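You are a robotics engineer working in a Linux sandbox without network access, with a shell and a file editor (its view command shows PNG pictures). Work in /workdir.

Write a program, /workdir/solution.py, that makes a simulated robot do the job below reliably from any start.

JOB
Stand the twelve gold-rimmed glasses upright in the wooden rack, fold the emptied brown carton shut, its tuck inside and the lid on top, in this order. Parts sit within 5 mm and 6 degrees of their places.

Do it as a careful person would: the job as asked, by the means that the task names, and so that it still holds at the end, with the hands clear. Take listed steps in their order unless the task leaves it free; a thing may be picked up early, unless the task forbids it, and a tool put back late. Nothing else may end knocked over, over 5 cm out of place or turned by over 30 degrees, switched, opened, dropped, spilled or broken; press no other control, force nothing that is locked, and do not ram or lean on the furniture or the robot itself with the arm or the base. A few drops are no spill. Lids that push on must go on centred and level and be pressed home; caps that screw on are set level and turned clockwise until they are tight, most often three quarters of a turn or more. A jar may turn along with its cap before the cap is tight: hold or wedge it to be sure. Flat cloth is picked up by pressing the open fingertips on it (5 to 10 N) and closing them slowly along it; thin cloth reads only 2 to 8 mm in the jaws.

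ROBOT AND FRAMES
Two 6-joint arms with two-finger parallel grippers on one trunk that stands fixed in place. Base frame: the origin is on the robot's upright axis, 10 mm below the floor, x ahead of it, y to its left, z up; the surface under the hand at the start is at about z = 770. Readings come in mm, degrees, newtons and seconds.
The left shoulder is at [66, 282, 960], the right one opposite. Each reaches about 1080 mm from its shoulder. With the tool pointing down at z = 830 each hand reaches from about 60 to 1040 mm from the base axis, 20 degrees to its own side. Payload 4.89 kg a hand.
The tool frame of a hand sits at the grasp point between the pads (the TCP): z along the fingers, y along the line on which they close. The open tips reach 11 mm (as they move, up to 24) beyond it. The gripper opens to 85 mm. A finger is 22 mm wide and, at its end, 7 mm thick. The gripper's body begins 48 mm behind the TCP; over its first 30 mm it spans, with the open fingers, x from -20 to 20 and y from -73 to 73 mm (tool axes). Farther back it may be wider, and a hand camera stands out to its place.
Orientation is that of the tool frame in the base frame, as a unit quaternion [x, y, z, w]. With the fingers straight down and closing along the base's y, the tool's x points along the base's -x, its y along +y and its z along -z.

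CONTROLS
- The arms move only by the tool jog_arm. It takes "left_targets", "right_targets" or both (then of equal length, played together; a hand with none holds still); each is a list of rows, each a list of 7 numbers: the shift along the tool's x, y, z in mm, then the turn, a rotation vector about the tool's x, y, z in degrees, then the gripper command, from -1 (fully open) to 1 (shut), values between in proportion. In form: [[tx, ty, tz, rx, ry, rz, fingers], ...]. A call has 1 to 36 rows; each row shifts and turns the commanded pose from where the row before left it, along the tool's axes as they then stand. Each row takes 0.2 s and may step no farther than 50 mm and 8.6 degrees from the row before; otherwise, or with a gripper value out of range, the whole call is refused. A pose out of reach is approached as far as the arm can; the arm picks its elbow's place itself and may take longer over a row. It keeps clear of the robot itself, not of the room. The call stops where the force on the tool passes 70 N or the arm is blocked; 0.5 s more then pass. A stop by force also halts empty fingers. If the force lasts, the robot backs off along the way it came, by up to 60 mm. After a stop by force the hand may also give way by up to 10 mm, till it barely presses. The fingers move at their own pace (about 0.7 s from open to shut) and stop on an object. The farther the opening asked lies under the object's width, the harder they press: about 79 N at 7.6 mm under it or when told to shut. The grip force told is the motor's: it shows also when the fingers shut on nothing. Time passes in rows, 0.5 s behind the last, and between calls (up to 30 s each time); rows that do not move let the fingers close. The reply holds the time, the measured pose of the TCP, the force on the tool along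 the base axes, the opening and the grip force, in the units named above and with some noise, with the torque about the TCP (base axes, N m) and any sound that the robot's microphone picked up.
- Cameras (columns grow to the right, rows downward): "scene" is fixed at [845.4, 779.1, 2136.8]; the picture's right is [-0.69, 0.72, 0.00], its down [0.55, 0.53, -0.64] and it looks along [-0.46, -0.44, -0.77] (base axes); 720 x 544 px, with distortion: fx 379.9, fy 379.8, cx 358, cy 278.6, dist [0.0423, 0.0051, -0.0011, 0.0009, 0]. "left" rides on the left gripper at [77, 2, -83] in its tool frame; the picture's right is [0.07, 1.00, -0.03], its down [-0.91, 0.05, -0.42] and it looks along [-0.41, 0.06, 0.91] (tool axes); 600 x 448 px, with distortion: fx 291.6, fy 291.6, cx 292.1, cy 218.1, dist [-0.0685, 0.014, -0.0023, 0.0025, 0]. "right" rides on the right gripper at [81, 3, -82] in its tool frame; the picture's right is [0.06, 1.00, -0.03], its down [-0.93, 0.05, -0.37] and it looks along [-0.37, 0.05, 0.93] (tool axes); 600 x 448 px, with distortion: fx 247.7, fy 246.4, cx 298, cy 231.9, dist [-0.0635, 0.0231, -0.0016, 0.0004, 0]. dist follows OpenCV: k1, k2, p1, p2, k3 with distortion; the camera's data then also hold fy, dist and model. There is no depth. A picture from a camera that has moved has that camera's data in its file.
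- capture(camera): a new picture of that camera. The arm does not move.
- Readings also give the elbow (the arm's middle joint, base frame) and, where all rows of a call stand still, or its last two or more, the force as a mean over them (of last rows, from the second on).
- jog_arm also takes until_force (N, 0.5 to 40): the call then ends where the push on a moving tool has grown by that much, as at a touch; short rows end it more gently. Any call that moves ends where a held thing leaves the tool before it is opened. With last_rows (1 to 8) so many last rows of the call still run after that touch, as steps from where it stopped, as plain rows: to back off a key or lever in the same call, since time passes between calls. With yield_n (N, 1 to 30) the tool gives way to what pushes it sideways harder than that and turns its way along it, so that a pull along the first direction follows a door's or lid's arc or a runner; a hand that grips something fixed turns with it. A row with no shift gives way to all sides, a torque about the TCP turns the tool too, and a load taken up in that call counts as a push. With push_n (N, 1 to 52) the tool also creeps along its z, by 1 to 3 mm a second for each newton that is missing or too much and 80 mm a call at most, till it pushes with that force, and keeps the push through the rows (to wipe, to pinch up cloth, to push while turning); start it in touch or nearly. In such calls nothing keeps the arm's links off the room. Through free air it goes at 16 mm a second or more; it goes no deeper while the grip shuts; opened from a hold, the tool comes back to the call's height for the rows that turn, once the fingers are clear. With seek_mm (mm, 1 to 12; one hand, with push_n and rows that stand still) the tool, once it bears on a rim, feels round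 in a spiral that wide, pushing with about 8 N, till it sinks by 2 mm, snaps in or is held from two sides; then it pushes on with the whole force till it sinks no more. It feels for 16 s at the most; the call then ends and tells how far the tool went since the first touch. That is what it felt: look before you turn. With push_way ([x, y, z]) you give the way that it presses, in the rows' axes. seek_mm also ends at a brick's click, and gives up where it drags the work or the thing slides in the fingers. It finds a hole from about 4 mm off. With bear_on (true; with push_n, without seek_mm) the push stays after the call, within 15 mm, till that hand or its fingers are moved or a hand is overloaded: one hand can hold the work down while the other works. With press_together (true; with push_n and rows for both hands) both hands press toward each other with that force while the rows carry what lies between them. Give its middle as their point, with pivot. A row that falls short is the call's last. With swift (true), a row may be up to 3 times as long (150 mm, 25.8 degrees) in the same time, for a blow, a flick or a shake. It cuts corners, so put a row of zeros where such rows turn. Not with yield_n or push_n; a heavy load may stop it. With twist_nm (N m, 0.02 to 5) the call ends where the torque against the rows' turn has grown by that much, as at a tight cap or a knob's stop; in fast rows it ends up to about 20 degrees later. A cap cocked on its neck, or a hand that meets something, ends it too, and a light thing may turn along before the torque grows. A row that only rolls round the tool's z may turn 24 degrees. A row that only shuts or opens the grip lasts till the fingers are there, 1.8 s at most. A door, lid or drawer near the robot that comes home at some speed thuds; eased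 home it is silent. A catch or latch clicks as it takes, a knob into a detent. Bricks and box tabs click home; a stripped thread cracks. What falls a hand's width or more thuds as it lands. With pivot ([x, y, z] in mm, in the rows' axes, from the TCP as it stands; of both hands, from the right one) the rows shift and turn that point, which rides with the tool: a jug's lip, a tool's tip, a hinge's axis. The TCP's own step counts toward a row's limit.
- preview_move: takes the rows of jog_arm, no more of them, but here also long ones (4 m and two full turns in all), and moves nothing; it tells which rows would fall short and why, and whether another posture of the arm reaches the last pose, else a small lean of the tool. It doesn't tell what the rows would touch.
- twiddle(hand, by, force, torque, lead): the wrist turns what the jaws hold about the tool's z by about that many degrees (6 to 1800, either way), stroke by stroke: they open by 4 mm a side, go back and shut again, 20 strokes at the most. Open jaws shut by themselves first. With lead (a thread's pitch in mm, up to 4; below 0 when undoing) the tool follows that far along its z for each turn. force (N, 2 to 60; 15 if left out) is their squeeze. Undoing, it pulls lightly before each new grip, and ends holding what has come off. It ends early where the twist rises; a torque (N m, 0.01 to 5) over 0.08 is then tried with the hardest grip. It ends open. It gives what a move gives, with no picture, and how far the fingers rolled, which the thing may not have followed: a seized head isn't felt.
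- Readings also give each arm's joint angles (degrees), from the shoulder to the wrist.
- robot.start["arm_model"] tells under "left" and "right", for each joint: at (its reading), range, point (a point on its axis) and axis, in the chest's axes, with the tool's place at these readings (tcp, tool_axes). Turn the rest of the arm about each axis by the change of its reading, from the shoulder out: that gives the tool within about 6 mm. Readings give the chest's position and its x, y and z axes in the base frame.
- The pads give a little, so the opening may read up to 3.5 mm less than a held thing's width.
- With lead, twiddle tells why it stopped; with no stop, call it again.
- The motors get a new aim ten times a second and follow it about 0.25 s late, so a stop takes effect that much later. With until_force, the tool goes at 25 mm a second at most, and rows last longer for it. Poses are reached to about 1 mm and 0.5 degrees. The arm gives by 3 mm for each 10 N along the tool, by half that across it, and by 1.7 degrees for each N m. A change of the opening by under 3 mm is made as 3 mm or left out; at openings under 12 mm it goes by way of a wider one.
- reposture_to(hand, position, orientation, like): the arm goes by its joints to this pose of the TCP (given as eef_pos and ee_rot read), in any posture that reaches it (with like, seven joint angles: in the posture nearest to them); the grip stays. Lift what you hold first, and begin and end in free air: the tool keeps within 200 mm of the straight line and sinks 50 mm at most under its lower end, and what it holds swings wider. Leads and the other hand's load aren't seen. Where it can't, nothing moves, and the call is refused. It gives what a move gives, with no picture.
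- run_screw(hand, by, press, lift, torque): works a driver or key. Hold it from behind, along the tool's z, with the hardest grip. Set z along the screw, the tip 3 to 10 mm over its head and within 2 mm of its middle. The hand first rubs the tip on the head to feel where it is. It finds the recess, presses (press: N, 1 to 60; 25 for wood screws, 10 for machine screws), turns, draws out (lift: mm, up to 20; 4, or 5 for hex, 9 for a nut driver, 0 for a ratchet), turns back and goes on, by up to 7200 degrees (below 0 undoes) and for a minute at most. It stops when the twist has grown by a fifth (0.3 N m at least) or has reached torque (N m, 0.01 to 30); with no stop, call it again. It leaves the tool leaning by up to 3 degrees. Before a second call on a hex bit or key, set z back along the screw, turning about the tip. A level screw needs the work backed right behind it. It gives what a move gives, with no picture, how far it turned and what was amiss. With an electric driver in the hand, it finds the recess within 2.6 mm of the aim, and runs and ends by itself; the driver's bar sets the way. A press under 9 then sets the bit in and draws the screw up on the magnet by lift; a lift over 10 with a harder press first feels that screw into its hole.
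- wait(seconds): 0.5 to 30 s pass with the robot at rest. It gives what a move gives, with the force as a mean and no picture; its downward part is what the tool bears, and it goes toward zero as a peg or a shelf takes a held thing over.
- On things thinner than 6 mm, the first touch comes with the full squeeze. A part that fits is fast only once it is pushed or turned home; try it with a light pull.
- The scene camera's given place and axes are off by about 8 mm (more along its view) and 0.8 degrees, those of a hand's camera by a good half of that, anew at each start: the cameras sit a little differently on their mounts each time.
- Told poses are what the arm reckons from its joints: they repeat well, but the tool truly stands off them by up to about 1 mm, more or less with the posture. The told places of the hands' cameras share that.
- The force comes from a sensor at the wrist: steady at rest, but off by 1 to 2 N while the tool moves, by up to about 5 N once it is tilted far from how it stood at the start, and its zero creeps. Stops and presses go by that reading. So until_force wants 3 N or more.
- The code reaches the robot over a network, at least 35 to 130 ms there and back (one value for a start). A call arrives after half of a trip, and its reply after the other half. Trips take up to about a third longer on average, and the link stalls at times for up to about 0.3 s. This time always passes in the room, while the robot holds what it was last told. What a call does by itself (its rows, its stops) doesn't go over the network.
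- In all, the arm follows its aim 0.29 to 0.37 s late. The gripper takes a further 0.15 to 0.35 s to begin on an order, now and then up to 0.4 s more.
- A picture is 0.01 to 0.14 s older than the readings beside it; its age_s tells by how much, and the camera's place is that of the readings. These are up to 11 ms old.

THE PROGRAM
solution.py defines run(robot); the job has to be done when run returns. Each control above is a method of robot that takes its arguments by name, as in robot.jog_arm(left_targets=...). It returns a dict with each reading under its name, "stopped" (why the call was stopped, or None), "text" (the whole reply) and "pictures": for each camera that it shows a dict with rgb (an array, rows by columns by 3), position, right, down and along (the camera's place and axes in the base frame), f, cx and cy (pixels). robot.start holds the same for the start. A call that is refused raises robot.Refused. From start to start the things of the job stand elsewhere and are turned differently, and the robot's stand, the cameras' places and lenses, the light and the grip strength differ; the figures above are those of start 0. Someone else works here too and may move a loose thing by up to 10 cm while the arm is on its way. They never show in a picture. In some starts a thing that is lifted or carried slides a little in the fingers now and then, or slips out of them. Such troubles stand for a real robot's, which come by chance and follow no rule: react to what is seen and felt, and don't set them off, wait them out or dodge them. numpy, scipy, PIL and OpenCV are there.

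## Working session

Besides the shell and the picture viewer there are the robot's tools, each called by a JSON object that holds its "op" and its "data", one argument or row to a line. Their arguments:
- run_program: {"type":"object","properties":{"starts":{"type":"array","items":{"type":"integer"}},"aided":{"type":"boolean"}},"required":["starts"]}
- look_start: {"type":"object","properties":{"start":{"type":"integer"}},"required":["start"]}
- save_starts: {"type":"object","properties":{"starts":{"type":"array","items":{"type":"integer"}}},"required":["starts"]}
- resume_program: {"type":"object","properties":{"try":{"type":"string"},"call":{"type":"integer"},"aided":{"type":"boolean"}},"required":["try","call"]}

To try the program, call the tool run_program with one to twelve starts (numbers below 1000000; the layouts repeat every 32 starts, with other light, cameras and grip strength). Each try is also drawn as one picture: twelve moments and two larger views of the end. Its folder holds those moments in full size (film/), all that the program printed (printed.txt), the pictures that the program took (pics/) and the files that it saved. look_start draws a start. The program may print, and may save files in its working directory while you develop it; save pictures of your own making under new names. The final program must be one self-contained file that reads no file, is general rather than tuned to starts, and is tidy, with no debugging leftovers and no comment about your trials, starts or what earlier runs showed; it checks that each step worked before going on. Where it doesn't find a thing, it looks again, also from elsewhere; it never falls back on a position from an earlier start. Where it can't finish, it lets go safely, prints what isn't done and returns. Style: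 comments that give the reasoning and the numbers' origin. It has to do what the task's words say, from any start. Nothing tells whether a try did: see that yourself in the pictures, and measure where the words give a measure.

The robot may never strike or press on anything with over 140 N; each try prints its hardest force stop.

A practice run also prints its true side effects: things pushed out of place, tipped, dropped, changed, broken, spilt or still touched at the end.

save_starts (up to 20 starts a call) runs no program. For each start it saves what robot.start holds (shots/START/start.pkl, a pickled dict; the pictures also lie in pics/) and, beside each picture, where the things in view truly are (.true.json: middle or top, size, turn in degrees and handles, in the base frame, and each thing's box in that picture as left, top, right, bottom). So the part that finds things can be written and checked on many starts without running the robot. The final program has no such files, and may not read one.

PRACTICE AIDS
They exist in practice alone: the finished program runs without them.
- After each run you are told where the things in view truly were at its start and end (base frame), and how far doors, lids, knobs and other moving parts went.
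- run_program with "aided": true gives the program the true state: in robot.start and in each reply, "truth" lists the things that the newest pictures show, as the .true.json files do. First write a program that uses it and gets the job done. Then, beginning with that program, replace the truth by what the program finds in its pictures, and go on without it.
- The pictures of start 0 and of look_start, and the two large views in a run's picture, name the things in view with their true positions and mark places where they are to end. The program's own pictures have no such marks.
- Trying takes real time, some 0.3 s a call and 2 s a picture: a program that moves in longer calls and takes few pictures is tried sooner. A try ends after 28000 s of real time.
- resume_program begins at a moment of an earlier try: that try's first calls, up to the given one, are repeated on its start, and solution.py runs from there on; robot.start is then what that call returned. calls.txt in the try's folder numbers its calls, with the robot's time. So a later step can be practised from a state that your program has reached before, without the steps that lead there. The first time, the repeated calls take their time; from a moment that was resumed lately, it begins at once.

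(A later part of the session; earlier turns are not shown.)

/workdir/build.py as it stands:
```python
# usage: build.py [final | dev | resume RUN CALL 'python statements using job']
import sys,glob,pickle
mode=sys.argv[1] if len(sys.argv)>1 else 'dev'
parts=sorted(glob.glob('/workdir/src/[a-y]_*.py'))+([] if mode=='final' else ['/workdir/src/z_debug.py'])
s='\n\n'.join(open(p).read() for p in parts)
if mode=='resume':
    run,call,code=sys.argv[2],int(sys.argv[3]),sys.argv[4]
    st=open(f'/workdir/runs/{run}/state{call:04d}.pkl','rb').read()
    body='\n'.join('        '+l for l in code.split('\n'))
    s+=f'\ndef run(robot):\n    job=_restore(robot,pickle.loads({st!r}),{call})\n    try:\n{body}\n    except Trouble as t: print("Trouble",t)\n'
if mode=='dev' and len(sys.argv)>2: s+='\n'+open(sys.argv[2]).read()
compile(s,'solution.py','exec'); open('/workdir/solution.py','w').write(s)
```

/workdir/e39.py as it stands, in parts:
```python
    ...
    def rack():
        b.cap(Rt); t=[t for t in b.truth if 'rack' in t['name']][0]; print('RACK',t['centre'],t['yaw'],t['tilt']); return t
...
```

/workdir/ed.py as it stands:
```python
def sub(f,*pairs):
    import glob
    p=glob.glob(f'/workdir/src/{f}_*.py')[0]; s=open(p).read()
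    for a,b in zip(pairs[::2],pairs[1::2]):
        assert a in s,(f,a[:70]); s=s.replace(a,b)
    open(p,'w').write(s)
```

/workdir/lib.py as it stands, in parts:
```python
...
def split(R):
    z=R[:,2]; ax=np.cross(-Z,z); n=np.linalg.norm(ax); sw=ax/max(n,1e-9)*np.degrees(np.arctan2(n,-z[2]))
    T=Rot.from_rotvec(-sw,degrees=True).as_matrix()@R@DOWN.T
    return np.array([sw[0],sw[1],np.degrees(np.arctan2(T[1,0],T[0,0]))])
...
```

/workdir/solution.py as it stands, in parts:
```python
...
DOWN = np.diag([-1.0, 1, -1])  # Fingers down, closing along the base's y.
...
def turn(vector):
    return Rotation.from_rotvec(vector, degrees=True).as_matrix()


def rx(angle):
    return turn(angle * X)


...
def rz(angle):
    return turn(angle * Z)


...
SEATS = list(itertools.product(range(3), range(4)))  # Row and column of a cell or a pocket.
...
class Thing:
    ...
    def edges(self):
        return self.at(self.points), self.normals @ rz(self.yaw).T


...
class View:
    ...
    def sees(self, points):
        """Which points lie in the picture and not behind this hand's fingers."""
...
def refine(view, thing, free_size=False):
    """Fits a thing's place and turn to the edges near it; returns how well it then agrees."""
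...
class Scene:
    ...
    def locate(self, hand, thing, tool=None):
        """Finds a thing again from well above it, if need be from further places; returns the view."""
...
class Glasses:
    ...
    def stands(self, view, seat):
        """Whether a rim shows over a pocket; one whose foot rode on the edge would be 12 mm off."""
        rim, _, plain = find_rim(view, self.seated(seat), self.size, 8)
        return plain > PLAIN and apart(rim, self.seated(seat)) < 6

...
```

```bash
cd /workdir && cat > /tmp/e.py <<'EOF'
from ed import sub
sub('a', '''def rx(angle):
    return turn(angle * X)


''', '')
sub('e', '''        return found if refine(view, found) > 0.4 and view.sees(found.edges()[0]).mean() > 0.4 else None
''', '''        # A full rack still shows some 0.4 of its outline; chance edges bear out up to 0.3.
        return found if refine(view, found) > 0.33 and view.sees(found.edges()[0]).mean() > 0.4 else None
''')
sub('f', '''        views = [self.scene.locate(self.right, self.rack, rz(self.rack.yaw + twist) @ DOWN) for twist in (-30, 30)]
        self.racked = {seat for seat in SEATS if any(self.stands(view, seat) for view in views)}
''', '''        """Sees from two sides which pockets hold a glass."""
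        seen = set()
        for twist in (-30, 30):
            view = self.scene.locate(self.right, self.rack, rz(self.rack.yaw + twist) @ DOWN)
            seen |= {seat for seat in SEATS if self.stands(view, seat)}
        self.racked = seen
''')
EOF
PYTHONPATH=. python3 /tmp/e.py && python3 build.py final && diff runs/107_start156/solution.py solution.py; awk 'length>120' solution.py | wc -l
```

```text
58,61d57
< def rx(angle):
<     return turn(angle * X)
< 
< 
729c725,726
<         return found if refine(view, found) > 0.4 and view.sees(found.edges()[0]).mean() > 0.4 else None
---
>         # A full rack still shows some 0.4 of its outline; chance edges bear out up to 0.3.
>         return found if refine(view, found) > 0.33 and view.sees(found.edges()[0]).mean() > 0.4 else None
1141,1142c1138,1143
<         views = [self.scene.locate(self.right, self.rack, rz(self.rack.yaw + twist) @ DOWN) for twist in (-30, 30)]
<         self.racked = {seat for seat in SEATS if any(self.stands(view, seat) for view in views)}
---
>         """Sees from two sides which pockets hold a glass."""
>         seen = set()
>         for twist in (-30, 30):
>             view = self.scene.locate(self.right, self.rack, rz(self.rack.yaw + twist) @ DOWN)
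>             seen |= {seat for seat in SEATS if self.stands(view, seat)}
>         self.racked = seen
0
```

{"op": "run_program", "data": {
  "starts": [161,162,164,165,167,168,170,173,176,179,183,187]
}}

```text
start 161: the program ran to its end; ended at 1070 s after 473 calls; force stops 0; side effects: none; picture: runs/108_start161/film.png
truly, at the start (base frame, mm): wooden glass rack middle [757.0, -52.0, 770.0], turned -94.0 degrees; gold-rimmed shot glass middle [911.0, 290.0, 795.0], turned -107.0 degrees; gold-rimmed shot glass middle [896.0, 241.0, 795.0], turned -107.0 degrees; gold-rimmed shot glass middle [880.0, 191.0, 795.0], turned -107.0 degrees; gold-rimmed shot glass middle [864.0, 141.0, 795.0], turned -107.0 degrees; gold-rimmed shot glass middle [860.0, 306.0, 795.0], turned -107.0 degrees; gold-rimmed shot glass middle [845.0, 257.0, 795.0], turned -107.0 degrees; gold-rimmed shot glass middle [829.0, 207.0, 795.0], turned -107.0 degrees; gold-rimmed shot glass middle [813.0, 157.0, 795.0], turned -107.0 degrees; gold-rimmed shot glass middle [809.0, 322.0, 795.0], turned -107.0 degrees; gold-rimmed shot glass middle [794.0, 273.0, 795.0], turned -107.0 degrees; gold-rimmed shot glass middle [778.0, 223.0, 795.0], turned -107.0 degrees; gold-rimmed shot glass middle [762.0, 173.0, 795.0], turned -107.0 degrees; brown carton middle [837.0, 232.0, 794.0], turned -107.0 degrees; kitchen scale tare button middle [705.0, 450.0, 780.0], slid to -0.0 (shut 0.0, open 2.0); brown carton slotted tuck middle [651.0, 290.0, 773.0], turned to 40.0 degrees (shut 0.0, open 80.0)
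truly, at the end (base frame, mm): wooden glass rack middle [619.0, 172.0, 842.0], turned 0.0 degrees; gold-rimmed shot glass middle [651.0, 111.0, 873.0], turned -14.0 degrees; gold-rimmed shot glass middle [713.0, 174.0, 873.0], turned 141.0 degrees; gold-rimmed shot glass middle [713.0, 110.0, 873.0], turned -12.0 degrees; gold-rimmed shot glass middle [589.0, 171.0, 873.0], turned 137.0 degrees; gold-rimmed shot glass middle [712.0, 236.0, 873.0], turned 138.0 degrees; gold-rimmed shot glass middle [524.0, 173.0, 872.0], turned -13.0 degrees; gold-rimmed shot glass middle [650.0, 236.0, 873.0], turned 140.0 degrees; gold-rimmed shot glass middle [651.0, 173.0, 873.0], turned 21.0 degrees; gold-rimmed shot glass middle [588.0, 110.0, 873.0], turned -15.0 degrees; gold-rimmed shot glass middle [588.0, 237.0, 873.0], turned 141.0 degrees; gold-rimmed shot glass middle [525.0, 110.0, 872.0], turned -13.0 degrees; gold-rimmed shot glass middle [526.0, 236.0, 873.0], turned 141.0 degrees; brown carton middle [640.0, 214.0, 794.0], turned -90.0 degrees; brown carton top flap middle [584.0, 214.0, 829.0], turned to -0.0 degrees (shut 0.0, open 100.0); brown carton front wall middle [558.0, 215.0, 796.0], turned to 0.4 degrees (shut 0.0, open 90.0)
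truly, parts that move: kitchen scale tare button slides from 0 (shut) to 2 (open) mm: -0 at the start, -0 to -0 on the way, -0 at the end; brown carton slotted tuck turns from 0 (shut) to 80 (open) degrees: 40 at the start, -0.8 to 40.2 on the way, 1.5 at the end; brown carton lid turns from 0 (shut) to 100 (open) degrees: 60 at the start, -0 to 60.6 on the way, -0 at the end; brown carton top flap turns from 0 (shut) to 100 (open) degrees: 87.1 at the start, -0 to 90.2 on the way, -0 at the end; brown carton back wall turns from 0 (shut) to 90 (open) degrees: 40.1 at the start, 40.1 to 42.5 on the way, 42.5 at the end; brown carton front wall turns from 0 (shut) to 90 (open) degrees: 90 at the start, 0.4 to 90 on the way, 0.4 at the end
Trouble: the fingertips missed an upturned glass
Trouble: the fingertips missed an upturned glass
Done.

start 162: the program ran to its end; ended at 935 s after 395 calls; force stops 0; side effects: none; picture: runs/108_start162/film.png
truly, at the start (base frame, mm): wooden glass rack middle [736.0, -100.0, 765.0], turned -101.0 degrees; gold-rimmed shot glass middle [898.0, 244.0, 791.0], turned -101.0 degrees; gold-rimmed shot glass middle [888.0, 190.0, 791.0], turned -101.0 degrees; gold-rimmed shot glass middle [877.0, 136.0, 791.0], turned -101.0 degrees; gold-rimmed shot glass middle [867.0, 83.0, 791.0], turned -101.0 degrees; gold-rimmed shot glass middle [843.0, 255.0, 791.0], turned -101.0 degrees; gold-rimmed shot glass middle [833.0, 201.0, 791.0], turned -101.0 degrees; gold-rimmed shot glass middle [822.0, 147.0, 791.0], turned -101.0 degrees; gold-rimmed shot glass middle [812.0, 93.0, 791.0], turned -101.0 degrees; gold-rimmed shot glass middle [788.0, 265.0, 791.0], turned -101.0 degrees; gold-rimmed shot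 glass middle [777.0, 212.0, 791.0], turned -101.0 degrees; gold-rimmed shot glass middle [767.0, 158.0, 791.0], turned -101.0 degrees; gold-rimmed shot glass middle [756.0, 104.0, 791.0], turned -101.0 degrees; brown carton middle [827.0, 174.0, 790.0], turned -101.0 degrees; kitchen scale tare button middle [639.0, 383.0, 774.0], slid to -0.0 (shut 0.0, open 2.0); brown carton slotted tuck middle [626.0, 213.0, 768.0], turned to 40.0 degrees (shut 0.0, open 80.0)
truly, at the end (base frame, mm): wooden glass rack middle [589.0, 139.0, 840.0], turned 0.0 degrees; gold-rimmed shot glass middle [688.0, 74.0, 873.0], turned 0.0 degrees; gold-rimmed shot glass middle [686.0, 139.0, 873.0], turned 139.0 degrees; gold-rimmed shot glass middle [622.0, 138.0, 873.0], turned -12.0 degrees; gold-rimmed shot glass middle [555.0, 140.0, 873.0], turned 128.0 degrees; gold-rimmed shot glass middle [688.0, 204.0, 873.0], turned 140.0 degrees; gold-rimmed shot glass middle [489.0, 140.0, 873.0], turned 1.0 degrees; gold-rimmed shot glass middle [620.0, 206.0, 873.0], turned 140.0 degrees; gold-rimmed shot glass middle [621.0, 73.0, 873.0], turned 1.0 degrees; gold-rimmed shot glass middle [556.0, 74.0, 873.0], turned 0.0 degrees; gold-rimmed shot glass middle [556.0, 205.0, 873.0], turned 143.0 degrees; gold-rimmed shot glass middle [489.0, 74.0, 873.0], turned 1.0 degrees; gold-rimmed shot glass middle [489.0, 206.0, 873.0], turned 139.0 degrees; brown carton middle [612.0, 183.0, 790.0], turned -91.0 degrees; brown carton top flap middle [553.0, 183.0, 828.0], turned to -0.0 degrees (shut 0.0, open 100.0); brown carton front wall middle [525.0, 184.0, 792.0], turned to 0.4 degrees (shut 0.0, open 90.0)
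truly, parts that move: kitchen scale tare button slides from 0 (shut) to 2 (open) mm: -0 at the start, -0 to -0 on the way, -0 at the end; brown carton slotted tuck turns from 0 (shut) to 80 (open) degrees: 40 at the start, -1.2 to 40.2 on the way, -0.2 at the end; brown carton lid turns from 0 (shut) to 100 (open) degrees: 60 at the start, -0 to 60.6 on the way, -0 at the end; brown carton front wall turns from 0 (shut) to 90 (open) degrees: 90 at the start, 0.4 to 90 on the way, 0.4 at the end; brown carton back wall turns from 0 (shut) to 90 (open) degrees: 40.2 at the start, 40.2 to 42.4 on the way, 42.4 at the end; brown carton top flap turns from 0 (shut) to 100 (open) degrees: 87.7 at the start, -0 to 90.6 on the way, -0 at the end
Done.

start 164: the program ran to its end; ended at 944 s after 407 calls; force stops 0; side effects: none; picture: runs/108_start164/film.png
truly, at the start (base frame, mm): wooden glass rack middle [763.0, 11.0, 774.0], turned -86.0 degrees; gold-rimmed shot glass middle [838.0, 375.0, 800.0], turned -85.0 degrees; gold-rimmed shot glass middle [844.0, 321.0, 800.0], turned -85.0 degrees; gold-rimmed shot glass middle [849.0, 267.0, 800.0], turned -85.0 degrees; gold-rimmed shot glass middle [854.0, 213.0, 800.0], turned -85.0 degrees; gold-rimmed shot glass middle [783.0, 370.0, 800.0], turned -85.0 degrees; gold-rimmed shot glass middle [788.0, 316.0, 800.0], turned -85.0 degrees; gold-rimmed shot glass middle [793.0, 262.0, 800.0], turned -85.0 degrees; gold-rimmed shot glass middle [798.0, 208.0, 800.0], turned -85.0 degrees; gold-rimmed shot glass middle [727.0, 365.0, 800.0], turned -85.0 degrees; gold-rimmed shot glass middle [732.0, 311.0, 800.0], turned -85.0 degrees; gold-rimmed shot glass middle [737.0, 256.0,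 800.0], turned -85.0 degrees; gold-rimmed shot glass middle [743.0, 202.0, 800.0], turned -85.0 degrees; brown carton middle [791.0, 289.0, 799.0], turned -85.0 degrees; kitchen scale tare button middle [626.0, 467.0, 784.0], slid to -0.0 (shut 0.0, open 2.0); brown carton slotted tuck middle [587.0, 269.0, 777.0], turned to 40.0 degrees (shut 0.0, open 80.0)
truly, at the end (base frame, mm): wooden glass rack middle [576.0, 218.0, 849.0], turned 4.0 degrees; gold-rimmed shot glass middle [472.0, 277.0, 881.0], turned 5.0 degrees; gold-rimmed shot glass middle [677.0, 161.0, 882.0], turned 146.0 degrees; gold-rimmed shot glass middle [609.0, 221.0, 881.0], turned 5.0 degrees; gold-rimmed shot glass middle [672.0, 223.0, 882.0], turned 149.0 degrees; gold-rimmed shot glass middle [544.0, 214.0, 881.0], turned 145.0 degrees; gold-rimmed shot glass middle [613.0, 156.0, 881.0], turned 4.0 degrees; gold-rimmed shot glass middle [667.0, 291.0, 882.0], turned 148.0 degrees; gold-rimmed shot glass middle [478.0, 211.0, 881.0], turned 5.0 degrees; gold-rimmed shot glass middle [548.0, 151.0, 881.0], turned 6.0 degrees; gold-rimmed shot glass middle [604.0, 284.0, 881.0], turned 147.0 degrees; gold-rimmed shot glass middle [483.0, 146.0, 881.0], turned 5.0 degrees; gold-rimmed shot glass middle [537.0, 282.0, 881.0], turned 151.0 degrees; brown carton middle [597.0, 263.0, 799.0], turned -86.0 degrees; brown carton top flap middle [538.0, 259.0, 836.0], turned to -0.0 degrees (shut 0.0, open 100.0); brown carton lid middle [617.0, 265.0, 839.0], turned to -0.0 degrees (shut 0.0, open 100.0)
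truly, parts that move: kitchen scale tare button slides from 0 (shut) to 2 (open) mm: -0 at the start, -0 to -0 on the way, -0 at the end; brown carton slotted tuck turns from 0 (shut) to 80 (open) degrees: 40 at the start, -0.8 to 40.1 on the way, -0.6 at the end; brown carton lid turns from 0 (shut) to 100 (open) degrees: 60 at the start, -0 to 60.5 on the way, -0 at the end; brown carton top flap turns from 0 (shut) to 100 (open) degrees: 87.1 at the start, -0 to 91.2 on the way, -0 at the end; brown carton back wall turns from 0 (shut) to 90 (open) degrees: 40.2 at the start, 40.2 to 42 on the way, 42 at the end; brown carton front wall turns from 0 (shut) to 90 (open) degrees: 90 at the start, 90 to 90 on the way, 90 at the end
Done.

start 165: the program ran to its end; ended at 1624 s after 726 calls; force stops 0; side effects: none; picture: runs/108_start165/film.png
truly, at the start (base frame, mm): wooden glass rack middle [678.0, -113.0, 778.0], turned -87.0 degrees; gold-rimmed shot glass middle [837.0, 233.0, 802.0], turned -89.0 degrees; gold-rimmed shot glass middle [837.0, 183.0, 802.0], turned -89.0 degrees; gold-rimmed shot glass middle [838.0, 133.0, 802.0], turned -89.0 degrees; gold-rimmed shot glass middle [839.0, 83.0, 802.0], turned -89.0 degrees; gold-rimmed shot glass middle [785.0, 232.0, 802.0], turned -89.0 degrees; gold-rimmed shot glass middle [786.0, 182.0, 802.0], turned -89.0 degrees; gold-rimmed shot glass middle [786.0, 132.0, 802.0], turned -89.0 degrees; gold-rimmed shot glass middle [787.0, 82.0, 802.0], turned -89.0 degrees; gold-rimmed shot glass middle [733.0, 232.0, 802.0], turned -89.0 degrees; gold-rimmed shot glass middle [734.0, 182.0, 802.0], turned -89.0 degrees; gold-rimmed shot glass middle [735.0, 131.0, 802.0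], turned -89.0 degrees; gold-rimmed shot glass middle [735.0, 81.0, 802.0], turned -89.0 degrees; brown carton middle [786.0, 157.0, 801.0], turned -89.0 degrees; kitchen scale tare button middle [603.0, 420.0, 788.0], slid to -0.0 (shut 0.0, open 2.0); kitchen scale middle [689.0, 475.0, 778.0], turned -90.0 degrees
truly, at the end (base frame, mm): wooden glass rack middle [678.0, -113.0, 778.0], turned -87.0 degrees; gold-rimmed shot glass middle [734.0, -19.0, 808.0], turned -89.0 degrees; gold-rimmed shot glass middle [838.0, 184.0, 802.0], turned -89.0 degrees; gold-rimmed shot glass middle [619.0, -147.0, 808.0], turned -89.0 degrees; gold-rimmed shot glass middle [839.0, 84.0, 802.0], turned -89.0 degrees; gold-rimmed shot glass middle [786.0, 233.0, 802.0], turned -89.0 degrees; gold-rimmed shot glass middle [676.0, -82.0, 808.0], turned -89.0 degrees; gold-rimmed shot glass middle [787.0, 133.0, 802.0], turned -89.0 degrees; gold-rimmed shot glass middle [674.0, -21.0, 808.0], turned -88.0 degrees; gold-rimmed shot glass middle [617.0, -86.0, 808.0], turned -89.0 degrees; gold-rimmed shot glass middle [735.0, 182.0, 802.0], turned -89.0 degrees; gold-rimmed shot glass middle [610.0, -25.0, 808.0], turned -91.0 degrees; gold-rimmed shot glass middle [643.0, -49.0, 848.0], turned -94.0 degrees; brown carton middle [787.0, 158.0, 801.0], turned -89.0 degrees; brown carton slotted tuck middle [598.0, 156.0, 780.0], turned to 40.1 degrees (shut 0.0, open 80.0); brown carton top flap middle [617.0, 156.0, 772.0], turned to 87.9 degrees (shut 0.0, open 100.0)
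truly, parts that move: kitchen scale tare button slides from 0 (shut) to 2 (open) mm: -0 at the start, -0 to -0 on the way, -0 at the end; brown carton lid turns from 0 (shut) to 100 (open) degrees: 60 at the start, 60 to 60.2 on the way, 60.2 at the end; brown carton slotted tuck turns from 0 (shut) to 80 (open) degrees: 40 at the start, 40 to 40.1 on the way, 40.1 at the end; brown carton front wall turns from 0 (shut) to 90 (open) degrees: 90 at the start, 90 to 90 on the way, 90 at the end; brown carton top flap turns from 0 (shut) to 100 (open) degrees: 87 at the start, 87 to 87.9 on the way, 87.9 at the end; brown carton back wall turns from 0 (shut) to 90 (open) degrees: 40.1 at the start, 40.1 to 41.1 on the way, 41.1 at the end; spare carton top flap turns from 0 (shut) to 100 (open) degrees: -0 at the start, -0 to -0 on the way, -0 at the end
Trouble: stopped in row 6 (left hand): the held thing left the tool; the commanded pose is now the measured one
Trouble: a glass was not found
Trouble: a glass was not found
Trouble: a glass was not found
Not done: 6 of the glasses are not in the rack; the carton is not shut

start 167: the program ran to its end; ended at 1049 s after 438 calls; force stops 0; side effects: none; picture: runs/108_start167/film.png
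truly, at the start (base frame, mm): wooden glass rack middle [655.0, -73.0, 767.0], turned -88.0 degrees; gold-rimmed shot glass middle [794.0, 294.0, 792.0], turned -90.0 degrees; gold-rimmed shot glass middle [794.0, 241.0, 792.0], turned -90.0 degrees; gold-rimmed shot glass middle [794.0, 188.0, 792.0], turned -90.0 degrees; gold-rimmed shot glass middle [794.0, 136.0, 792.0], turned -90.0 degrees; gold-rimmed shot glass middle [740.0, 294.0, 792.0], turned -90.0 degrees; gold-rimmed shot glass middle [740.0, 241.0, 792.0], turned -90.0 degrees; gold-rimmed shot glass middle [740.0, 188.0, 792.0], turned -90.0 degrees; gold-rimmed shot glass middle [740.0, 136.0, 792.0], turned -90.0 degrees; gold-rimmed shot glass middle [686.0, 294.0, 792.0], turned -90.0 degrees; gold-rimmed shot glass middle [686.0, 241.0, 792.0], turned -90.0 degrees; gold-rimmed shot glass middle [686.0, 189.0, 792.0], turned -90.0 degrees; gold-rimmed shot glass middle [685.0, 136.0, 792.0], turned -90.0 degrees; brown carton middle [740.0, 215.0, 791.0], turned -90.0 degrees; kitchen scale tare button middle [556.0, 481.0, 776.0], slid to -0.0 (shut 0.0, open 2.0); kitchen scale middle [653.0, 511.0, 766.0], turned -106.0 degrees
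truly, at the end (base frame, mm): wooden glass rack middle [577.0, 146.0, 839.0], turned 0.0 degrees; gold-rimmed shot glass middle [481.0, 209.0, 870.0], turned -1.0 degrees; gold-rimmed shot glass middle [672.0, 82.0, 871.0], turned -29.0 degrees; gold-rimmed shot glass middle [609.0, 145.0, 871.0], turned -1.0 degrees; gold-rimmed shot glass middle [673.0, 145.0, 871.0], turned 142.0 degrees; gold-rimmed shot glass middle [546.0, 145.0, 870.0], turned 140.0 degrees; gold-rimmed shot glass middle [608.0, 82.0, 871.0], turned -1.0 degrees; gold-rimmed shot glass middle [672.0, 209.0, 871.0], turned 140.0 degrees; gold-rimmed shot glass middle [481.0, 146.0, 870.0], turned 0.0 degrees; gold-rimmed shot glass middle [545.0, 81.0, 870.0], turned -2.0 degrees; gold-rimmed shot glass middle [609.0, 210.0, 871.0], turned 142.0 degrees; gold-rimmed shot glass middle [482.0, 82.0, 870.0], turned -2.0 degrees; gold-rimmed shot glass middle [545.0, 210.0, 871.0], turned 142.0 degrees; brown carton middle [598.0, 188.0, 791.0], turned -90.0 degrees; brown carton top flap middle [541.0, 188.0, 827.0], turned to -0.0 degrees (shut 0.0, open 100.0); brown carton lid middle [618.0, 188.0, 829.0], turned to -0.0 degrees (shut 0.0, open 100.0)
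truly, parts that move: kitchen scale tare button slides from 0 (shut) to 2 (open) mm: -0 at the start, -0 to -0 on the way, -0 at the end; brown carton lid turns from 0 (shut) to 100 (open) degrees: 60 at the start, -0 to 60.6 on the way, -0 at the end; brown carton back wall turns from 0 (shut) to 90 (open) degrees: 40.1 at the start, 40.1 to 42.3 on the way, 42.3 at the end; brown carton slotted tuck turns from 0 (shut) to 80 (open) degrees: 40 at the start, -1.1 to 40.2 on the way, 0.8 at the end; brown carton top flap turns from 0 (shut) to 100 (open) degrees: 87.1 at the start, -0 to 91.2 on the way, -0 at the end; brown carton front wall turns from 0 (shut) to 90 (open) degrees: 90 at the start, 90 to 90 on the way, 90 at the end
Trouble: stopped in row 17 (left hand): the held thing left the tool; the commanded pose is now the measured one
Done.

start 168: the program ran to its end; ended at 1019 s after 420 calls; force stops 0; side effects: none; picture: runs/108_start168/film.png
truly, at the start (base frame, mm): wooden glass rack middle [747.0, -97.0, 763.0], turned -97.0 degrees; gold-rimmed shot glass middle [847.0, 270.0, 787.0], turned -84.0 degrees; gold-rimmed shot glass middle [852.0, 220.0, 787.0], turned -84.0 degrees; gold-rimmed shot glass middle [857.0, 170.0, 787.0], turned -84.0 degrees; gold-rimmed shot glass middle [863.0, 120.0, 787.0], turned -84.0 degrees; gold-rimmed shot glass middle [795.0, 265.0, 787.0], turned -84.0 degrees; gold-rimmed shot glass middle [800.0, 215.0, 787.0], turned -84.0 degrees; gold-rimmed shot glass middle [806.0, 165.0, 787.0], turned -84.0 degrees; gold-rimmed shot glass middle [811.0, 115.0, 787.0], turned -84.0 degrees; gold-rimmed shot glass middle [744.0, 260.0, 787.0], turned -84.0 degrees; gold-rimmed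 shot glass middle [749.0, 209.0, 787.0], turned -84.0 degrees; gold-rimmed shot glass middle [754.0, 159.0, 787.0], turned -84.0 degrees; gold-rimmed shot glass middle [759.0, 109.0, 787.0], turned -84.0 degrees; brown carton middle [803.0, 190.0, 786.0], turned -84.0 degrees; kitchen scale tare button middle [653.0, 446.0, 773.0], slid to -0.0 (shut 0.0, open 2.0); brown carton slotted tuck middle [615.0, 170.0, 766.0], turned to 40.0 degrees (shut 0.0, open 80.0)
truly, at the end (base frame, mm): wooden glass rack middle [640.0, 117.0, 832.0], turned 6.0 degrees; gold-rimmed shot glass middle [737.0, 68.0, 863.0], turned 20.0 degrees; gold-rimmed shot glass middle [729.0, 129.0, 863.0], turned 147.0 degrees; gold-rimmed shot glass middle [670.0, 121.0, 863.0], turned 7.0 degrees; gold-rimmed shot glass middle [609.0, 113.0, 863.0], turned 133.0 degrees; gold-rimmed shot glass middle [723.0, 188.0, 863.0], turned 146.0 degrees; gold-rimmed shot glass middle [677.0, 61.0, 863.0], turned 20.0 degrees; gold-rimmed shot glass middle [663.0, 182.0, 863.0], turned 146.0 degrees; gold-rimmed shot glass middle [549.0, 107.0, 862.0], turned 20.0 degrees; gold-rimmed shot glass middle [616.0, 53.0, 862.0], turned 20.0 degrees; gold-rimmed shot glass middle [603.0, 175.0, 863.0], turned 147.0 degrees; gold-rimmed shot glass middle [555.0, 48.0, 862.0], turned 20.0 degrees; gold-rimmed shot glass middle [541.0, 167.0, 862.0], turned 146.0 degrees; brown carton middle [657.0, 160.0, 786.0], turned -84.0 degrees; brown carton top flap middle [603.0, 154.0, 821.0], turned to -0.0 degrees (shut 0.0, open 100.0); brown carton front wall middle [577.0, 151.0, 788.0], turned to 0.4 degrees (shut 0.0, open 90.0)
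truly, parts that move: kitchen scale tare button slides from 0 (shut) to 2 (open) mm: -0 at the start, -0 to -0 on the way, -0 at the end; brown carton slotted tuck turns from 0 (shut) to 80 (open) degrees: 40 at the start, -1.1 to 40.1 on the way, 2.8 at the end; brown carton lid turns from 0 (shut) to 100 (open) degrees: 60 at the start, -0 to 60.5 on the way, -0 at the end; brown carton top flap turns from 0 (shut) to 100 (open) degrees: 87 at the start, -0 to 94.8 on the way, -0 at the end; brown carton front wall turns from 0 (shut) to 90 (open) degrees: 90 at the start, 0.4 to 90 on the way, 0.4 at the end; brown carton back wall turns from 0 (shut) to 90 (open) degrees: 40.1 at the start, 40.1 to 42.1 on the way, 42.1 at the end
Trouble: stopped in row 5 (left hand): the held thing left the tool; the commanded pose is now the measured one
Done.

start 170: the program ran to its end; ended at 916 s after 394 calls; force stops 0; side effects: none; picture: runs/108_start170/film.png
truly, at the start (base frame, mm): wooden glass rack middle [742.0, 2.0, 768.0], turned -78.0 degrees; gold-rimmed shot glass middle [831.0, 376.0, 794.0], turned -78.0 degrees; gold-rimmed shot glass middle [842.0, 324.0, 794.0], turned -78.0 degrees; gold-rimmed shot glass middle [853.0, 272.0, 794.0], turned -78.0 degrees; gold-rimmed shot glass middle [863.0, 220.0, 794.0], turned -78.0 degrees; gold-rimmed shot glass middle [778.0, 365.0, 794.0], turned -78.0 degrees; gold-rimmed shot glass middle [788.0, 313.0, 794.0], turned -78.0 degrees; gold-rimmed shot glass middle [799.0, 261.0, 794.0], turned -78.0 degrees; gold-rimmed shot glass middle [810.0, 209.0, 794.0], turned -78.0 degrees; gold-rimmed shot glass middle [724.0, 353.0, 794.0], turned -78.0 degrees; gold-rimmed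 shot glass middle [735.0, 301.0, 794.0], turned -78.0 degrees; gold-rimmed shot glass middle [746.0, 250.0, 794.0], turned -78.0 degrees; gold-rimmed shot glass middle [756.0, 198.0, 794.0], turned -78.0 degrees; brown carton middle [794.0, 287.0, 793.0], turned -78.0 degrees; kitchen scale tare button middle [567.0, 502.0, 778.0], slid to -0.0 (shut 0.0, open 2.0); kitchen scale middle [654.0, 554.0, 768.0], turned -92.0 degrees
truly, at the end (base frame, mm): wooden glass rack middle [614.0, 203.0, 841.0], turned 15.0 degrees; gold-rimmed shot glass middle [504.0, 239.0, 873.0], turned 14.0 degrees; gold-rimmed shot glass middle [721.0, 164.0, 873.0], turned 153.0 degrees; gold-rimmed shot glass middle [645.0, 210.0, 873.0], turned 13.0 degrees; gold-rimmed shot glass middle [705.0, 227.0, 873.0], turned 157.0 degrees; gold-rimmed shot glass middle [583.0, 194.0, 873.0], turned 155.0 degrees; gold-rimmed shot glass middle [661.0, 150.0, 873.0], turned 14.0 degrees; gold-rimmed shot glass middle [689.0, 288.0, 873.0], turned 155.0 degrees; gold-rimmed shot glass middle [520.0, 178.0, 873.0], turned 14.0 degrees; gold-rimmed shot glass middle [599.0, 134.0, 873.0], turned 15.0 degrees; gold-rimmed shot glass middle [627.0, 273.0, 873.0], turned 154.0 degrees; gold-rimmed shot glass middle [536.0, 117.0, 873.0], turned 14.0 degrees; gold-rimmed shot glass middle [566.0, 256.0, 873.0], turned 153.0 degrees; brown carton middle [626.0, 249.0, 793.0], turned -75.0 degrees; brown carton top flap middle [571.0, 234.0, 829.0], turned to -0.0 degrees (shut 0.0, open 100.0); brown carton front wall middle [545.0, 227.0, 795.0], turned to 0.4 degrees (shut 0.0, open 90.0)
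truly, parts that move: kitchen scale tare button slides from 0 (shut) to 2 (open) mm: -0 at the start, -0 to -0 on the way, -0 at the end; brown carton lid turns from 0 (shut) to 100 (open) degrees: 60 at the start, -0 to 60.5 on the way, -0 at the end; brown carton front wall turns from 0 (shut) to 90 (open) degrees: 90 at the start, 0.4 to 90 on the way, 0.4 at the end; brown carton slotted tuck turns from 0 (shut) to 80 (open) degrees: 40 at the start, 0.3 to 40.1 on the way, 0.7 at the end; brown carton top flap turns from 0 (shut) to 100 (open) degrees: 87.1 at the start, -0 to 91.4 on the way, -0 at the end; brown carton back wall turns from 0 (shut) to 90 (open) degrees: 40.2 at the start, 40.2 to 42.1 on the way, 42.1 at the end
Done.

start 173: the program ran to its end; ended at 947 s after 390 calls; force stops 0; side effects: none; picture: runs/108_start173/film.png
truly, at the start (base frame, mm): wooden glass rack middle [685.0, -52.0, 776.0], turned -64.0 degrees; gold-rimmed shot glass middle [733.0, 324.0, 801.0], turned -72.0 degrees; gold-rimmed shot glass middle [748.0, 276.0, 801.0], turned -72.0 degrees; gold-rimmed shot glass middle [764.0, 227.0, 801.0], turned -72.0 degrees; gold-rimmed shot glass middle [779.0, 178.0, 801.0], turned -72.0 degrees; gold-rimmed shot glass middle [683.0, 308.0, 801.0], turned -72.0 degrees; gold-rimmed shot glass middle [698.0, 260.0, 801.0], turned -72.0 degrees; gold-rimmed shot glass middle [714.0, 211.0, 801.0], turned -72.0 degrees; gold-rimmed shot glass middle [729.0, 162.0, 801.0], turned -72.0 degrees; gold-rimmed shot glass middle [633.0, 293.0, 801.0], turned -72.0 degrees; gold-rimmed shot glass middle [648.0, 244.0, 801.0], turned -72.0 degrees; gold-rimmed shot glass middle [664.0, 195.0, 801.0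], turned -72.0 degrees; gold-rimmed shot glass middle [679.0, 146.0, 801.0], turned -72.0 degrees; brown carton middle [706.0, 235.0, 800.0], turned -72.0 degrees; kitchen scale tare button middle [507.0, 447.0, 786.0], slid to -0.0 (shut 0.0, open 2.0); brown carton slotted tuck middle [523.0, 177.0, 779.0], turned to 40.0 degrees (shut 0.0, open 80.0)
truly, at the end (base frame, mm): wooden glass rack middle [565.0, 142.0, 847.0], turned 18.0 degrees; gold-rimmed shot glass middle [516.0, 191.0, 877.0], turned 9.0 degrees; gold-rimmed shot glass middle [614.0, 93.0, 877.0], turned 159.0 degrees; gold-rimmed shot glass middle [593.0, 151.0, 877.0], turned 19.0 degrees; gold-rimmed shot glass middle [672.0, 112.0, 877.0], turned 160.0 degrees; gold-rimmed shot glass middle [535.0, 133.0, 877.0], turned 166.0 degrees; gold-rimmed shot glass middle [457.0, 174.0, 877.0], turned 9.0 degrees; gold-rimmed shot glass middle [653.0, 170.0, 877.0], turned 159.0 degrees; gold-rimmed shot glass middle [553.0, 75.0, 877.0], turned 9.0 degrees; gold-rimmed shot glass middle [476.0, 115.0, 877.0], turned 10.0 degrees; gold-rimmed shot glass middle [575.0, 210.0, 877.0], turned 158.0 degrees; gold-rimmed shot glass middle [495.0, 56.0, 877.0], turned 9.0 degrees; gold-rimmed shot glass middle [634.0, 230.0, 877.0], turned 157.0 degrees; brown carton middle [573.0, 187.0, 800.0], turned -72.0 degrees; brown carton top flap middle [520.0, 171.0, 835.0], turned to -0.0 degrees (shut 0.0, open 100.0); brown carton lid middle [590.0, 193.0, 837.0], turned to -0.0 degrees (shut 0.0, open 100.0)
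truly, parts that move: kitchen scale tare button slides from 0 (shut) to 2 (open) mm: -0 at the start, -0 to -0 on the way, -0 at the end; brown carton slotted tuck turns from 0 (shut) to 80 (open) degrees: 40 at the start, -0.3 to 40.1 on the way, 2 at the end; brown carton lid turns from 0 (shut) to 100 (open) degrees: 60 at the start, -0 to 60.5 on the way, -0 at the end; brown carton back wall turns from 0 (shut) to 90 (open) degrees: 40.1 at the start, 40.1 to 42.1 on the way, 42.1 at the end; brown carton top flap turns from 0 (shut) to 100 (open) degrees: 87 at the start, -0 to 91.2 on the way, -0 at the end; brown carton front wall turns from 0 (shut) to 90 (open) degrees: 90 at the start, 90 to 90 on the way, 90 at the end
Done.

start 176: the program ran to its end; ended at 952 s after 390 calls; force stops 0; side effects: none; picture: runs/108_start176/film.png
truly, at the start (base frame, mm): wooden glass rack middle [705.0, 3.0, 767.0], turned -63.0 degrees; gold-rimmed shot glass middle [805.0, 365.0, 791.0], turned -84.0 degrees; gold-rimmed shot glass middle [810.0, 314.0, 791.0], turned -84.0 degrees; gold-rimmed shot glass middle [815.0, 263.0, 791.0], turned -84.0 degrees; gold-rimmed shot glass middle [820.0, 212.0, 791.0], turned -84.0 degrees; gold-rimmed shot glass middle [752.0, 359.0, 791.0], turned -84.0 degrees; gold-rimmed shot glass middle [758.0, 308.0, 791.0], turned -84.0 degrees; gold-rimmed shot glass middle [763.0, 258.0, 791.0], turned -84.0 degrees; gold-rimmed shot glass middle [768.0, 207.0, 791.0], turned -84.0 degrees; gold-rimmed shot glass middle [700.0, 354.0, 791.0], turned -84.0 degrees; gold-rimmed shot glass middle [705.0, 303.0, 791.0], turned -84.0 degrees; gold-rimmed shot glass middle [711.0, 252.0, 791.0],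 turned -84.0 degrees; gold-rimmed shot glass middle [716.0, 202.0, 791.0], turned -84.0 degrees; brown carton middle [760.0, 283.0, 790.0], turned -84.0 degrees; kitchen scale tare button middle [572.0, 501.0, 777.0], slid to -0.0 (shut 0.0, open 2.0); brown carton slotted tuck middle [570.0, 264.0, 770.0], turned to 40.0 degrees (shut 0.0, open 80.0)
truly, at the end (base frame, mm): wooden glass rack middle [603.0, 228.0, 837.0], turned 5.0 degrees; gold-rimmed shot glass middle [640.0, 169.0, 868.0], turned -15.0 degrees; gold-rimmed shot glass middle [700.0, 175.0, 868.0], turned 146.0 degrees; gold-rimmed shot glass middle [634.0, 230.0, 868.0], turned 6.0 degrees; gold-rimmed shot glass middle [693.0, 237.0, 868.0], turned 146.0 degrees; gold-rimmed shot glass middle [573.0, 223.0, 867.0], turned 167.0 degrees; gold-rimmed shot glass middle [505.0, 279.0, 867.0], turned -16.0 degrees; gold-rimmed shot glass middle [688.0, 298.0, 868.0], turned 145.0 degrees; gold-rimmed shot glass middle [578.0, 162.0, 867.0], turned -15.0 degrees; gold-rimmed shot glass middle [511.0, 217.0, 867.0], turned -16.0 degrees; gold-rimmed shot glass middle [628.0, 291.0, 868.0], turned 147.0 degrees; gold-rimmed shot glass middle [517.0, 159.0, 867.0], turned -15.0 degrees; gold-rimmed shot glass middle [567.0, 286.0, 868.0], turned 146.0 degrees; brown carton middle [619.0, 271.0, 790.0], turned -85.0 degrees; brown carton top flap middle [565.0, 266.0, 825.0], turned to -0.0 degrees (shut 0.0, open 100.0); brown carton front wall middle [539.0, 263.0, 792.0], turned to 0.4 degrees (shut 0.0, open 90.0)
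truly, parts that move: kitchen scale tare button slides from 0 (shut) to 2 (open) mm: -0 at the start, -0 to -0 on the way, -0 at the end; brown carton slotted tuck turns from 0 (shut) to 80 (open) degrees: 40 at the start, -0.3 to 40.1 on the way, 2.8 at the end; brown carton lid turns from 0 (shut) to 100 (open) degrees: 60 at the start, -0 to 60.5 on the way, -0 at the end; brown carton top flap turns from 0 (shut) to 100 (open) degrees: 87 at the start, -0 to 92.2 on the way, -0 at the end; brown carton front wall turns from 0 (shut) to 90 (open) degrees: 90 at the start, 0.4 to 90 on the way, 0.4 at the end; brown carton back wall turns from 0 (shut) to 90 (open) degrees: 40.1 at the start, 40.1 to 42 on the way, 42 at the end
Done.

start 179: the program ran to its end; ended at 1039 s after 439 calls; force stops 0; side effects: none; picture: runs/108_start179/film.png
truly, at the start (base frame, mm): wooden glass rack middle [770.0, -158.0, 763.0], turned -77.0 degrees; gold-rimmed shot glass middle [903.0, 187.0, 786.0], turned -93.0 degrees; gold-rimmed shot glass middle [901.0, 139.0, 786.0], turned -93.0 degrees; gold-rimmed shot glass middle [898.0, 91.0, 786.0], turned -93.0 degrees; gold-rimmed shot glass middle [895.0, 43.0, 786.0], turned -93.0 degrees; gold-rimmed shot glass middle [854.0, 189.0, 786.0], turned -93.0 degrees; gold-rimmed shot glass middle [851.0, 141.0, 786.0], turned -93.0 degrees; gold-rimmed shot glass middle [849.0, 93.0, 786.0], turned -93.0 degrees; gold-rimmed shot glass middle [846.0, 45.0, 786.0], turned -93.0 degrees; gold-rimmed shot glass middle [804.0, 192.0, 786.0], turned -93.0 degrees; gold-rimmed shot glass middle [802.0, 144.0, 786.0], turned -93.0 degrees; gold-rimmed shot glass middle [799.0, 96.0, 786.0], turned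 -93.0 degrees; gold-rimmed shot glass middle [797.0, 48.0, 786.0], turned -93.0 degrees; brown carton middle [850.0, 117.0, 785.0], turned -93.0 degrees; brown carton slotted tuck middle [670.0, 127.0, 766.0], turned to 40.0 degrees (shut 0.0, open 80.0); kitchen scale tare button middle [732.0, 370.0, 773.0], slid to -0.0 (shut 0.0, open 2.0)
truly, at the end (base frame, mm): wooden glass rack middle [620.0, 58.0, 829.0], turned 0.0 degrees; gold-rimmed shot glass middle [649.0, 1.0, 858.0], turned -15.0 degrees; gold-rimmed shot glass middle [707.0, -1.0, 858.0], turned 144.0 degrees; gold-rimmed shot glass middle [649.0, 57.0, 858.0], turned -1.0 degrees; gold-rimmed shot glass middle [708.0, 57.0, 858.0], turned 140.0 degrees; gold-rimmed shot glass middle [591.0, 58.0, 858.0], turned 152.0 degrees; gold-rimmed shot glass middle [534.0, 117.0, 858.0], turned -14.0 degrees; gold-rimmed shot glass middle [707.0, 116.0, 858.0], turned 145.0 degrees; gold-rimmed shot glass middle [591.0, 1.0, 858.0], turned -14.0 degrees; gold-rimmed shot glass middle [533.0, 58.0, 858.0], turned -14.0 degrees; gold-rimmed shot glass middle [649.0, 117.0, 858.0], turned 140.0 degrees; gold-rimmed shot glass middle [534.0, 1.0, 858.0], turned -14.0 degrees; gold-rimmed shot glass middle [593.0, 116.0, 858.0], turned 144.0 degrees; brown carton middle [637.0, 97.0, 785.0], turned -90.0 degrees; brown carton top flap middle [585.0, 97.0, 818.0], turned to -0.0 degrees (shut 0.0, open 100.0); brown carton front wall middle [561.0, 98.0, 787.0], turned to 0.4 degrees (shut 0.0, open 90.0)
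truly, parts that move: brown carton slotted tuck turns from 0 (shut) to 80 (open) degrees: 40 at the start, -1.7 to 40 on the way, 0.5 at the end; kitchen scale tare button slides from 0 (shut) to 2 (open) mm: -0 at the start, -0 to -0 on the way, -0 at the end; brown carton top flap turns from 0 (shut) to 100 (open) degrees: 87 at the start, -0 to 91.2 on the way, -0 at the end; brown carton lid turns from 0 (shut) to 100 (open) degrees: 60 at the start, -0 to 60.4 on the way, -0 at the end; brown carton front wall turns from 0 (shut) to 90 (open) degrees: 90 at the start, 0.4 to 90 on the way, 0.4 at the end; brown carton back wall turns from 0 (shut) to 90 (open) degrees: 40.1 at the start, 40.1 to 41.9 on the way, 41.9 at the end
Trouble: stopped in row 6 (left hand): the held thing left the tool; the commanded pose is now the measured one
Done.

start 183: the program ran to its end; ended at 959 s after 391 calls; force stops 0; side effects: none; picture: runs/108_start183/film.png
truly, at the start (base frame, mm): wooden glass rack middle [766.0, -87.0, 767.0], turned -77.0 degrees; gold-rimmed shot glass middle [899.0, 288.0, 793.0], turned -96.0 degrees; gold-rimmed shot glass middle [893.0, 232.0, 793.0], turned -96.0 degrees; gold-rimmed shot glass middle [887.0, 177.0, 793.0], turned -96.0 degrees; gold-rimmed shot glass middle [882.0, 122.0, 793.0], turned -96.0 degrees; gold-rimmed shot glass middle [842.0, 293.0, 793.0], turned -96.0 degrees; gold-rimmed shot glass middle [836.0, 238.0, 793.0], turned -96.0 degrees; gold-rimmed shot glass middle [830.0, 183.0, 793.0], turned -96.0 degrees; gold-rimmed shot glass middle [825.0, 128.0, 793.0], turned -96.0 degrees; gold-rimmed shot glass middle [785.0, 299.0, 793.0], turned -96.0 degrees; gold-rimmed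 shot glass middle [779.0, 244.0, 793.0], turned -96.0 degrees; gold-rimmed shot glass middle [773.0, 189.0, 793.0], turned -96.0 degrees; gold-rimmed shot glass middle [768.0, 133.0, 793.0], turned -96.0 degrees; brown carton middle [833.0, 211.0, 792.0], turned -96.0 degrees; brown carton slotted tuck middle [626.0, 232.0, 770.0], turned to 40.0 degrees (shut 0.0, open 80.0); kitchen scale tare button middle [684.0, 431.0, 776.0], slid to -0.0 (shut 0.0, open 2.0)
truly, at the end (base frame, mm): wooden glass rack middle [580.0, 161.0, 843.0], turned 0.0 degrees; gold-rimmed shot glass middle [616.0, 95.0, 876.0], turned -19.0 degrees; gold-rimmed shot glass middle [681.0, 95.0, 877.0], turned 150.0 degrees; gold-rimmed shot glass middle [480.0, 227.0, 876.0], turned -18.0 degrees; gold-rimmed shot glass middle [682.0, 161.0, 877.0], turned 142.0 degrees; gold-rimmed shot glass middle [547.0, 161.0, 876.0], turned 152.0 degrees; gold-rimmed shot glass middle [613.0, 160.0, 876.0], turned -7.0 degrees; gold-rimmed shot glass middle [680.0, 229.0, 877.0], turned 141.0 degrees; gold-rimmed shot glass middle [548.0, 94.0, 876.0], turned -19.0 degrees; gold-rimmed shot glass middle [481.0, 160.0, 876.0], turned -18.0 degrees; gold-rimmed shot glass middle [613.0, 229.0, 876.0], turned 139.0 degrees; gold-rimmed shot glass middle [482.0, 93.0, 876.0], turned -19.0 degrees; gold-rimmed shot glass middle [545.0, 228.0, 876.0], turned 140.0 degrees; brown carton middle [604.0, 204.0, 792.0], turned -90.0 degrees; brown carton top flap middle [545.0, 204.0, 830.0], turned to -0.0 degrees (shut 0.0, open 100.0); brown carton front wall middle [516.0, 204.0, 794.0], turned to 0.4 degrees (shut 0.0, open 90.0)
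truly, parts that move: brown carton slotted tuck turns from 0 (shut) to 80 (open) degrees: 40 at the start, -3.3 to 40.2 on the way, -0.8 at the end; kitchen scale tare button slides from 0 (shut) to 2 (open) mm: -0 at the start, -0 to -0 on the way, -0 at the end; brown carton lid turns from 0 (shut) to 100 (open) degrees: 60 at the start, -0 to 60.6 on the way, -0 at the end; brown carton front wall turns from 0 (shut) to 90 (open) degrees: 90 at the start, 0.4 to 90 on the way, 0.4 at the end; brown carton top flap turns from 0 (shut) to 100 (open) degrees: 87.1 at the start, -0 to 91.1 on the way, -0 at the end; brown carton back wall turns from 0 (shut) to 90 (open) degrees: 40.3 at the start, 40.3 to 42.6 on the way, 42.6 at the end
Done.

start 187: the program ran to its end; ended at 917 s after 390 calls; force stops 0; side effects: none; picture: runs/108_start187/film.png
truly, at the start (base frame, mm): wooden glass rack middle [696.0, -190.0, 762.0], turned -86.0 degrees; gold-rimmed shot glass middle [863.0, 127.0, 786.0], turned -115.0 degrees; gold-rimmed shot glass middle [842.0, 82.0, 786.0], turned -115.0 degrees; gold-rimmed shot glass middle [820.0, 36.0, 786.0], turned -115.0 degrees; gold-rimmed shot glass middle [799.0, -9.0, 786.0], turned -115.0 degrees; gold-rimmed shot glass middle [817.0, 150.0, 786.0], turned -115.0 degrees; gold-rimmed shot glass middle [795.0, 104.0, 786.0], turned -115.0 degrees; gold-rimmed shot glass middle [774.0, 58.0, 786.0], turned -115.0 degrees; gold-rimmed shot glass middle [752.0, 13.0, 786.0], turned -115.0 degrees; gold-rimmed shot glass middle [770.0, 172.0, 786.0], turned -115.0 degrees; gold-rimmed shot glass middle [748.0, 126.0, 786.0], turned -115.0 degrees; gold-rimmed shot glass middle [727.0,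 81.0, 786.0], turned -115.0 degrees; gold-rimmed shot glass middle [705.0, 35.0, 786.0], turned -115.0 degrees; brown carton middle [784.0, 81.0, 785.0], turned -115.0 degrees; kitchen scale middle [701.0, 365.0, 762.0], turned -112.0 degrees; kitchen scale tare button middle [601.0, 347.0, 772.0], slid to -0.0 (shut 0.0, open 2.0)
truly, at the end (base frame, mm): wooden glass rack middle [593.0, 20.0, 831.0], turned 0.0 degrees; gold-rimmed shot glass middle [623.0, -42.0, 861.0], turned -30.0 degrees; gold-rimmed shot glass middle [683.0, -41.0, 861.0], turned 140.0 degrees; gold-rimmed shot glass middle [502.0, 81.0, 861.0], turned -30.0 degrees; gold-rimmed shot glass middle [684.0, 19.0, 861.0], turned 140.0 degrees; gold-rimmed shot glass middle [562.0, 19.0, 862.0], turned 143.0 degrees; gold-rimmed shot glass middle [623.0, 19.0, 861.0], turned -25.0 degrees; gold-rimmed shot glass middle [685.0, 80.0, 861.0], turned 140.0 degrees; gold-rimmed shot glass middle [562.0, -40.0, 861.0], turned -29.0 degrees; gold-rimmed shot glass middle [501.0, 20.0, 861.0], turned -28.0 degrees; gold-rimmed shot glass middle [624.0, 80.0, 861.0], turned 140.0 degrees; gold-rimmed shot glass middle [502.0, -41.0, 861.0], turned -29.0 degrees; gold-rimmed shot glass middle [562.0, 80.0, 861.0], turned 139.0 degrees; brown carton middle [615.0, 61.0, 785.0], turned -91.0 degrees; kitchen scale tare button middle [601.0, 347.0, 772.0], slid to -0.0 (shut 0.0, open 2.0); brown carton top flap middle [561.0, 62.0, 819.0], turned to -0.0 degrees (shut 0.0, open 100.0)
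truly, parts that move: kitchen scale tare button slides from 0 (shut) to 2 (open) mm: -0 at the start, -0 to -0 on the way, -0 at the end; brown carton lid turns from 0 (shut) to 100 (open) degrees: 60 at the start, -0 to 60.5 on the way, -0 at the end; brown carton front wall turns from 0 (shut) to 90 (open) degrees: 90 at the start, 90 to 90 on the way, 90 at the end; brown carton slotted tuck turns from 0 (shut) to 80 (open) degrees: 40 at the start, -1.5 to 40.1 on the way, 1.9 at the end; brown carton back wall turns from 0 (shut) to 90 (open) degrees: 40.1 at the start, 40.1 to 41.9 on the way, 41.9 at the end; brown carton top flap turns from 0 (shut) to 100 (open) degrees: 87.5 at the start, -0 to 91.1 on the way, -0 at the end
Done.
```

```bash
cd /workdir && cp -r src src_108 && cat > pv.py <<'EOF'
# usage: pv.py run first count cols width
import glob,cv2,numpy as np,sys
run,first,count,cols,w=sys.argv[1],*map(int,sys.argv[2:6])
num=lambda f:int(f.split('/')[-1].split('_')[0])
fs=[f for f in sorted(glob.glob(f'/workdir/runs/{run}/pics/*.png'),key=num) if num(f)>=first][:count]
ims=[]
for f in fs:
    im=cv2.imread(f); cv2.putText(im,f.split('/')[-1],(5,20),0,.6,(0,255,255),2); ims.append(cv2.resize(im,(w,w*448//600),interpolation=cv2.INTER_AREA))
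while len(ims)%cols: ims.append(ims[0]*0)
cv2.imwrite('/workdir/v/a.png',np.vstack([np.hstack(ims[i:i+cols]) for i in range(0,len(ims),cols)]))
EOF
sed -n 118,160p runs/108_start165/calls.txt | sed 's/jog_arm/j/;s/capture/C/' | tr '\n' ';'; echo; ls runs/108_start165/pics | grep png | sort -n | sed -n 30,50p | tr '\n' ' '
```

```text
118 222.2 s j;119 223.5 s j;120 225.2 s j;121 225.3 s C;122 230.2 s j;123 230.3 s C;124 235.1 s j;125 237.1 s j;126 238.9 s j;127 240.4 s j;128 241.5 s j;129 245.7 s j;130 247.0 s j;131 247.9 s j;132 251.7 s j;133 254.5 s j;134 254.6 s C;135 257.5 s j;136 257.6 s C;137 262.0 s j;138 264.5 s j;139 264.5 s C;140 268.8 s j;141 268.8 s C;142 272.1 s j;143 272.2 s C;144 275.5 s j;145 275.6 s C;146 278.1 s j;147 278.1 s C;148 282.9 s j;149 288.8 s j;150 290.1 s j;151 290.2 s C;152 291.5 s j;153 297.4 s j;154 298.7 s j;155 298.8 s C;156 300.3 s j;157 306.2 s j;158 307.4 s j;159 307.5 s C;160 310.9 s j;
124_left.png 132_left.png 134_left.png 141_left.png 149_left.png 151_left.png 164_right.png 166_right.png 169_left.png 172_left.png 174_left.png 176_left.png 178_left.png 183_left.png 188_left.png 192_left.png 196_left.png 198_left.png 200_left.png 202_left.png 205_left.png 
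```

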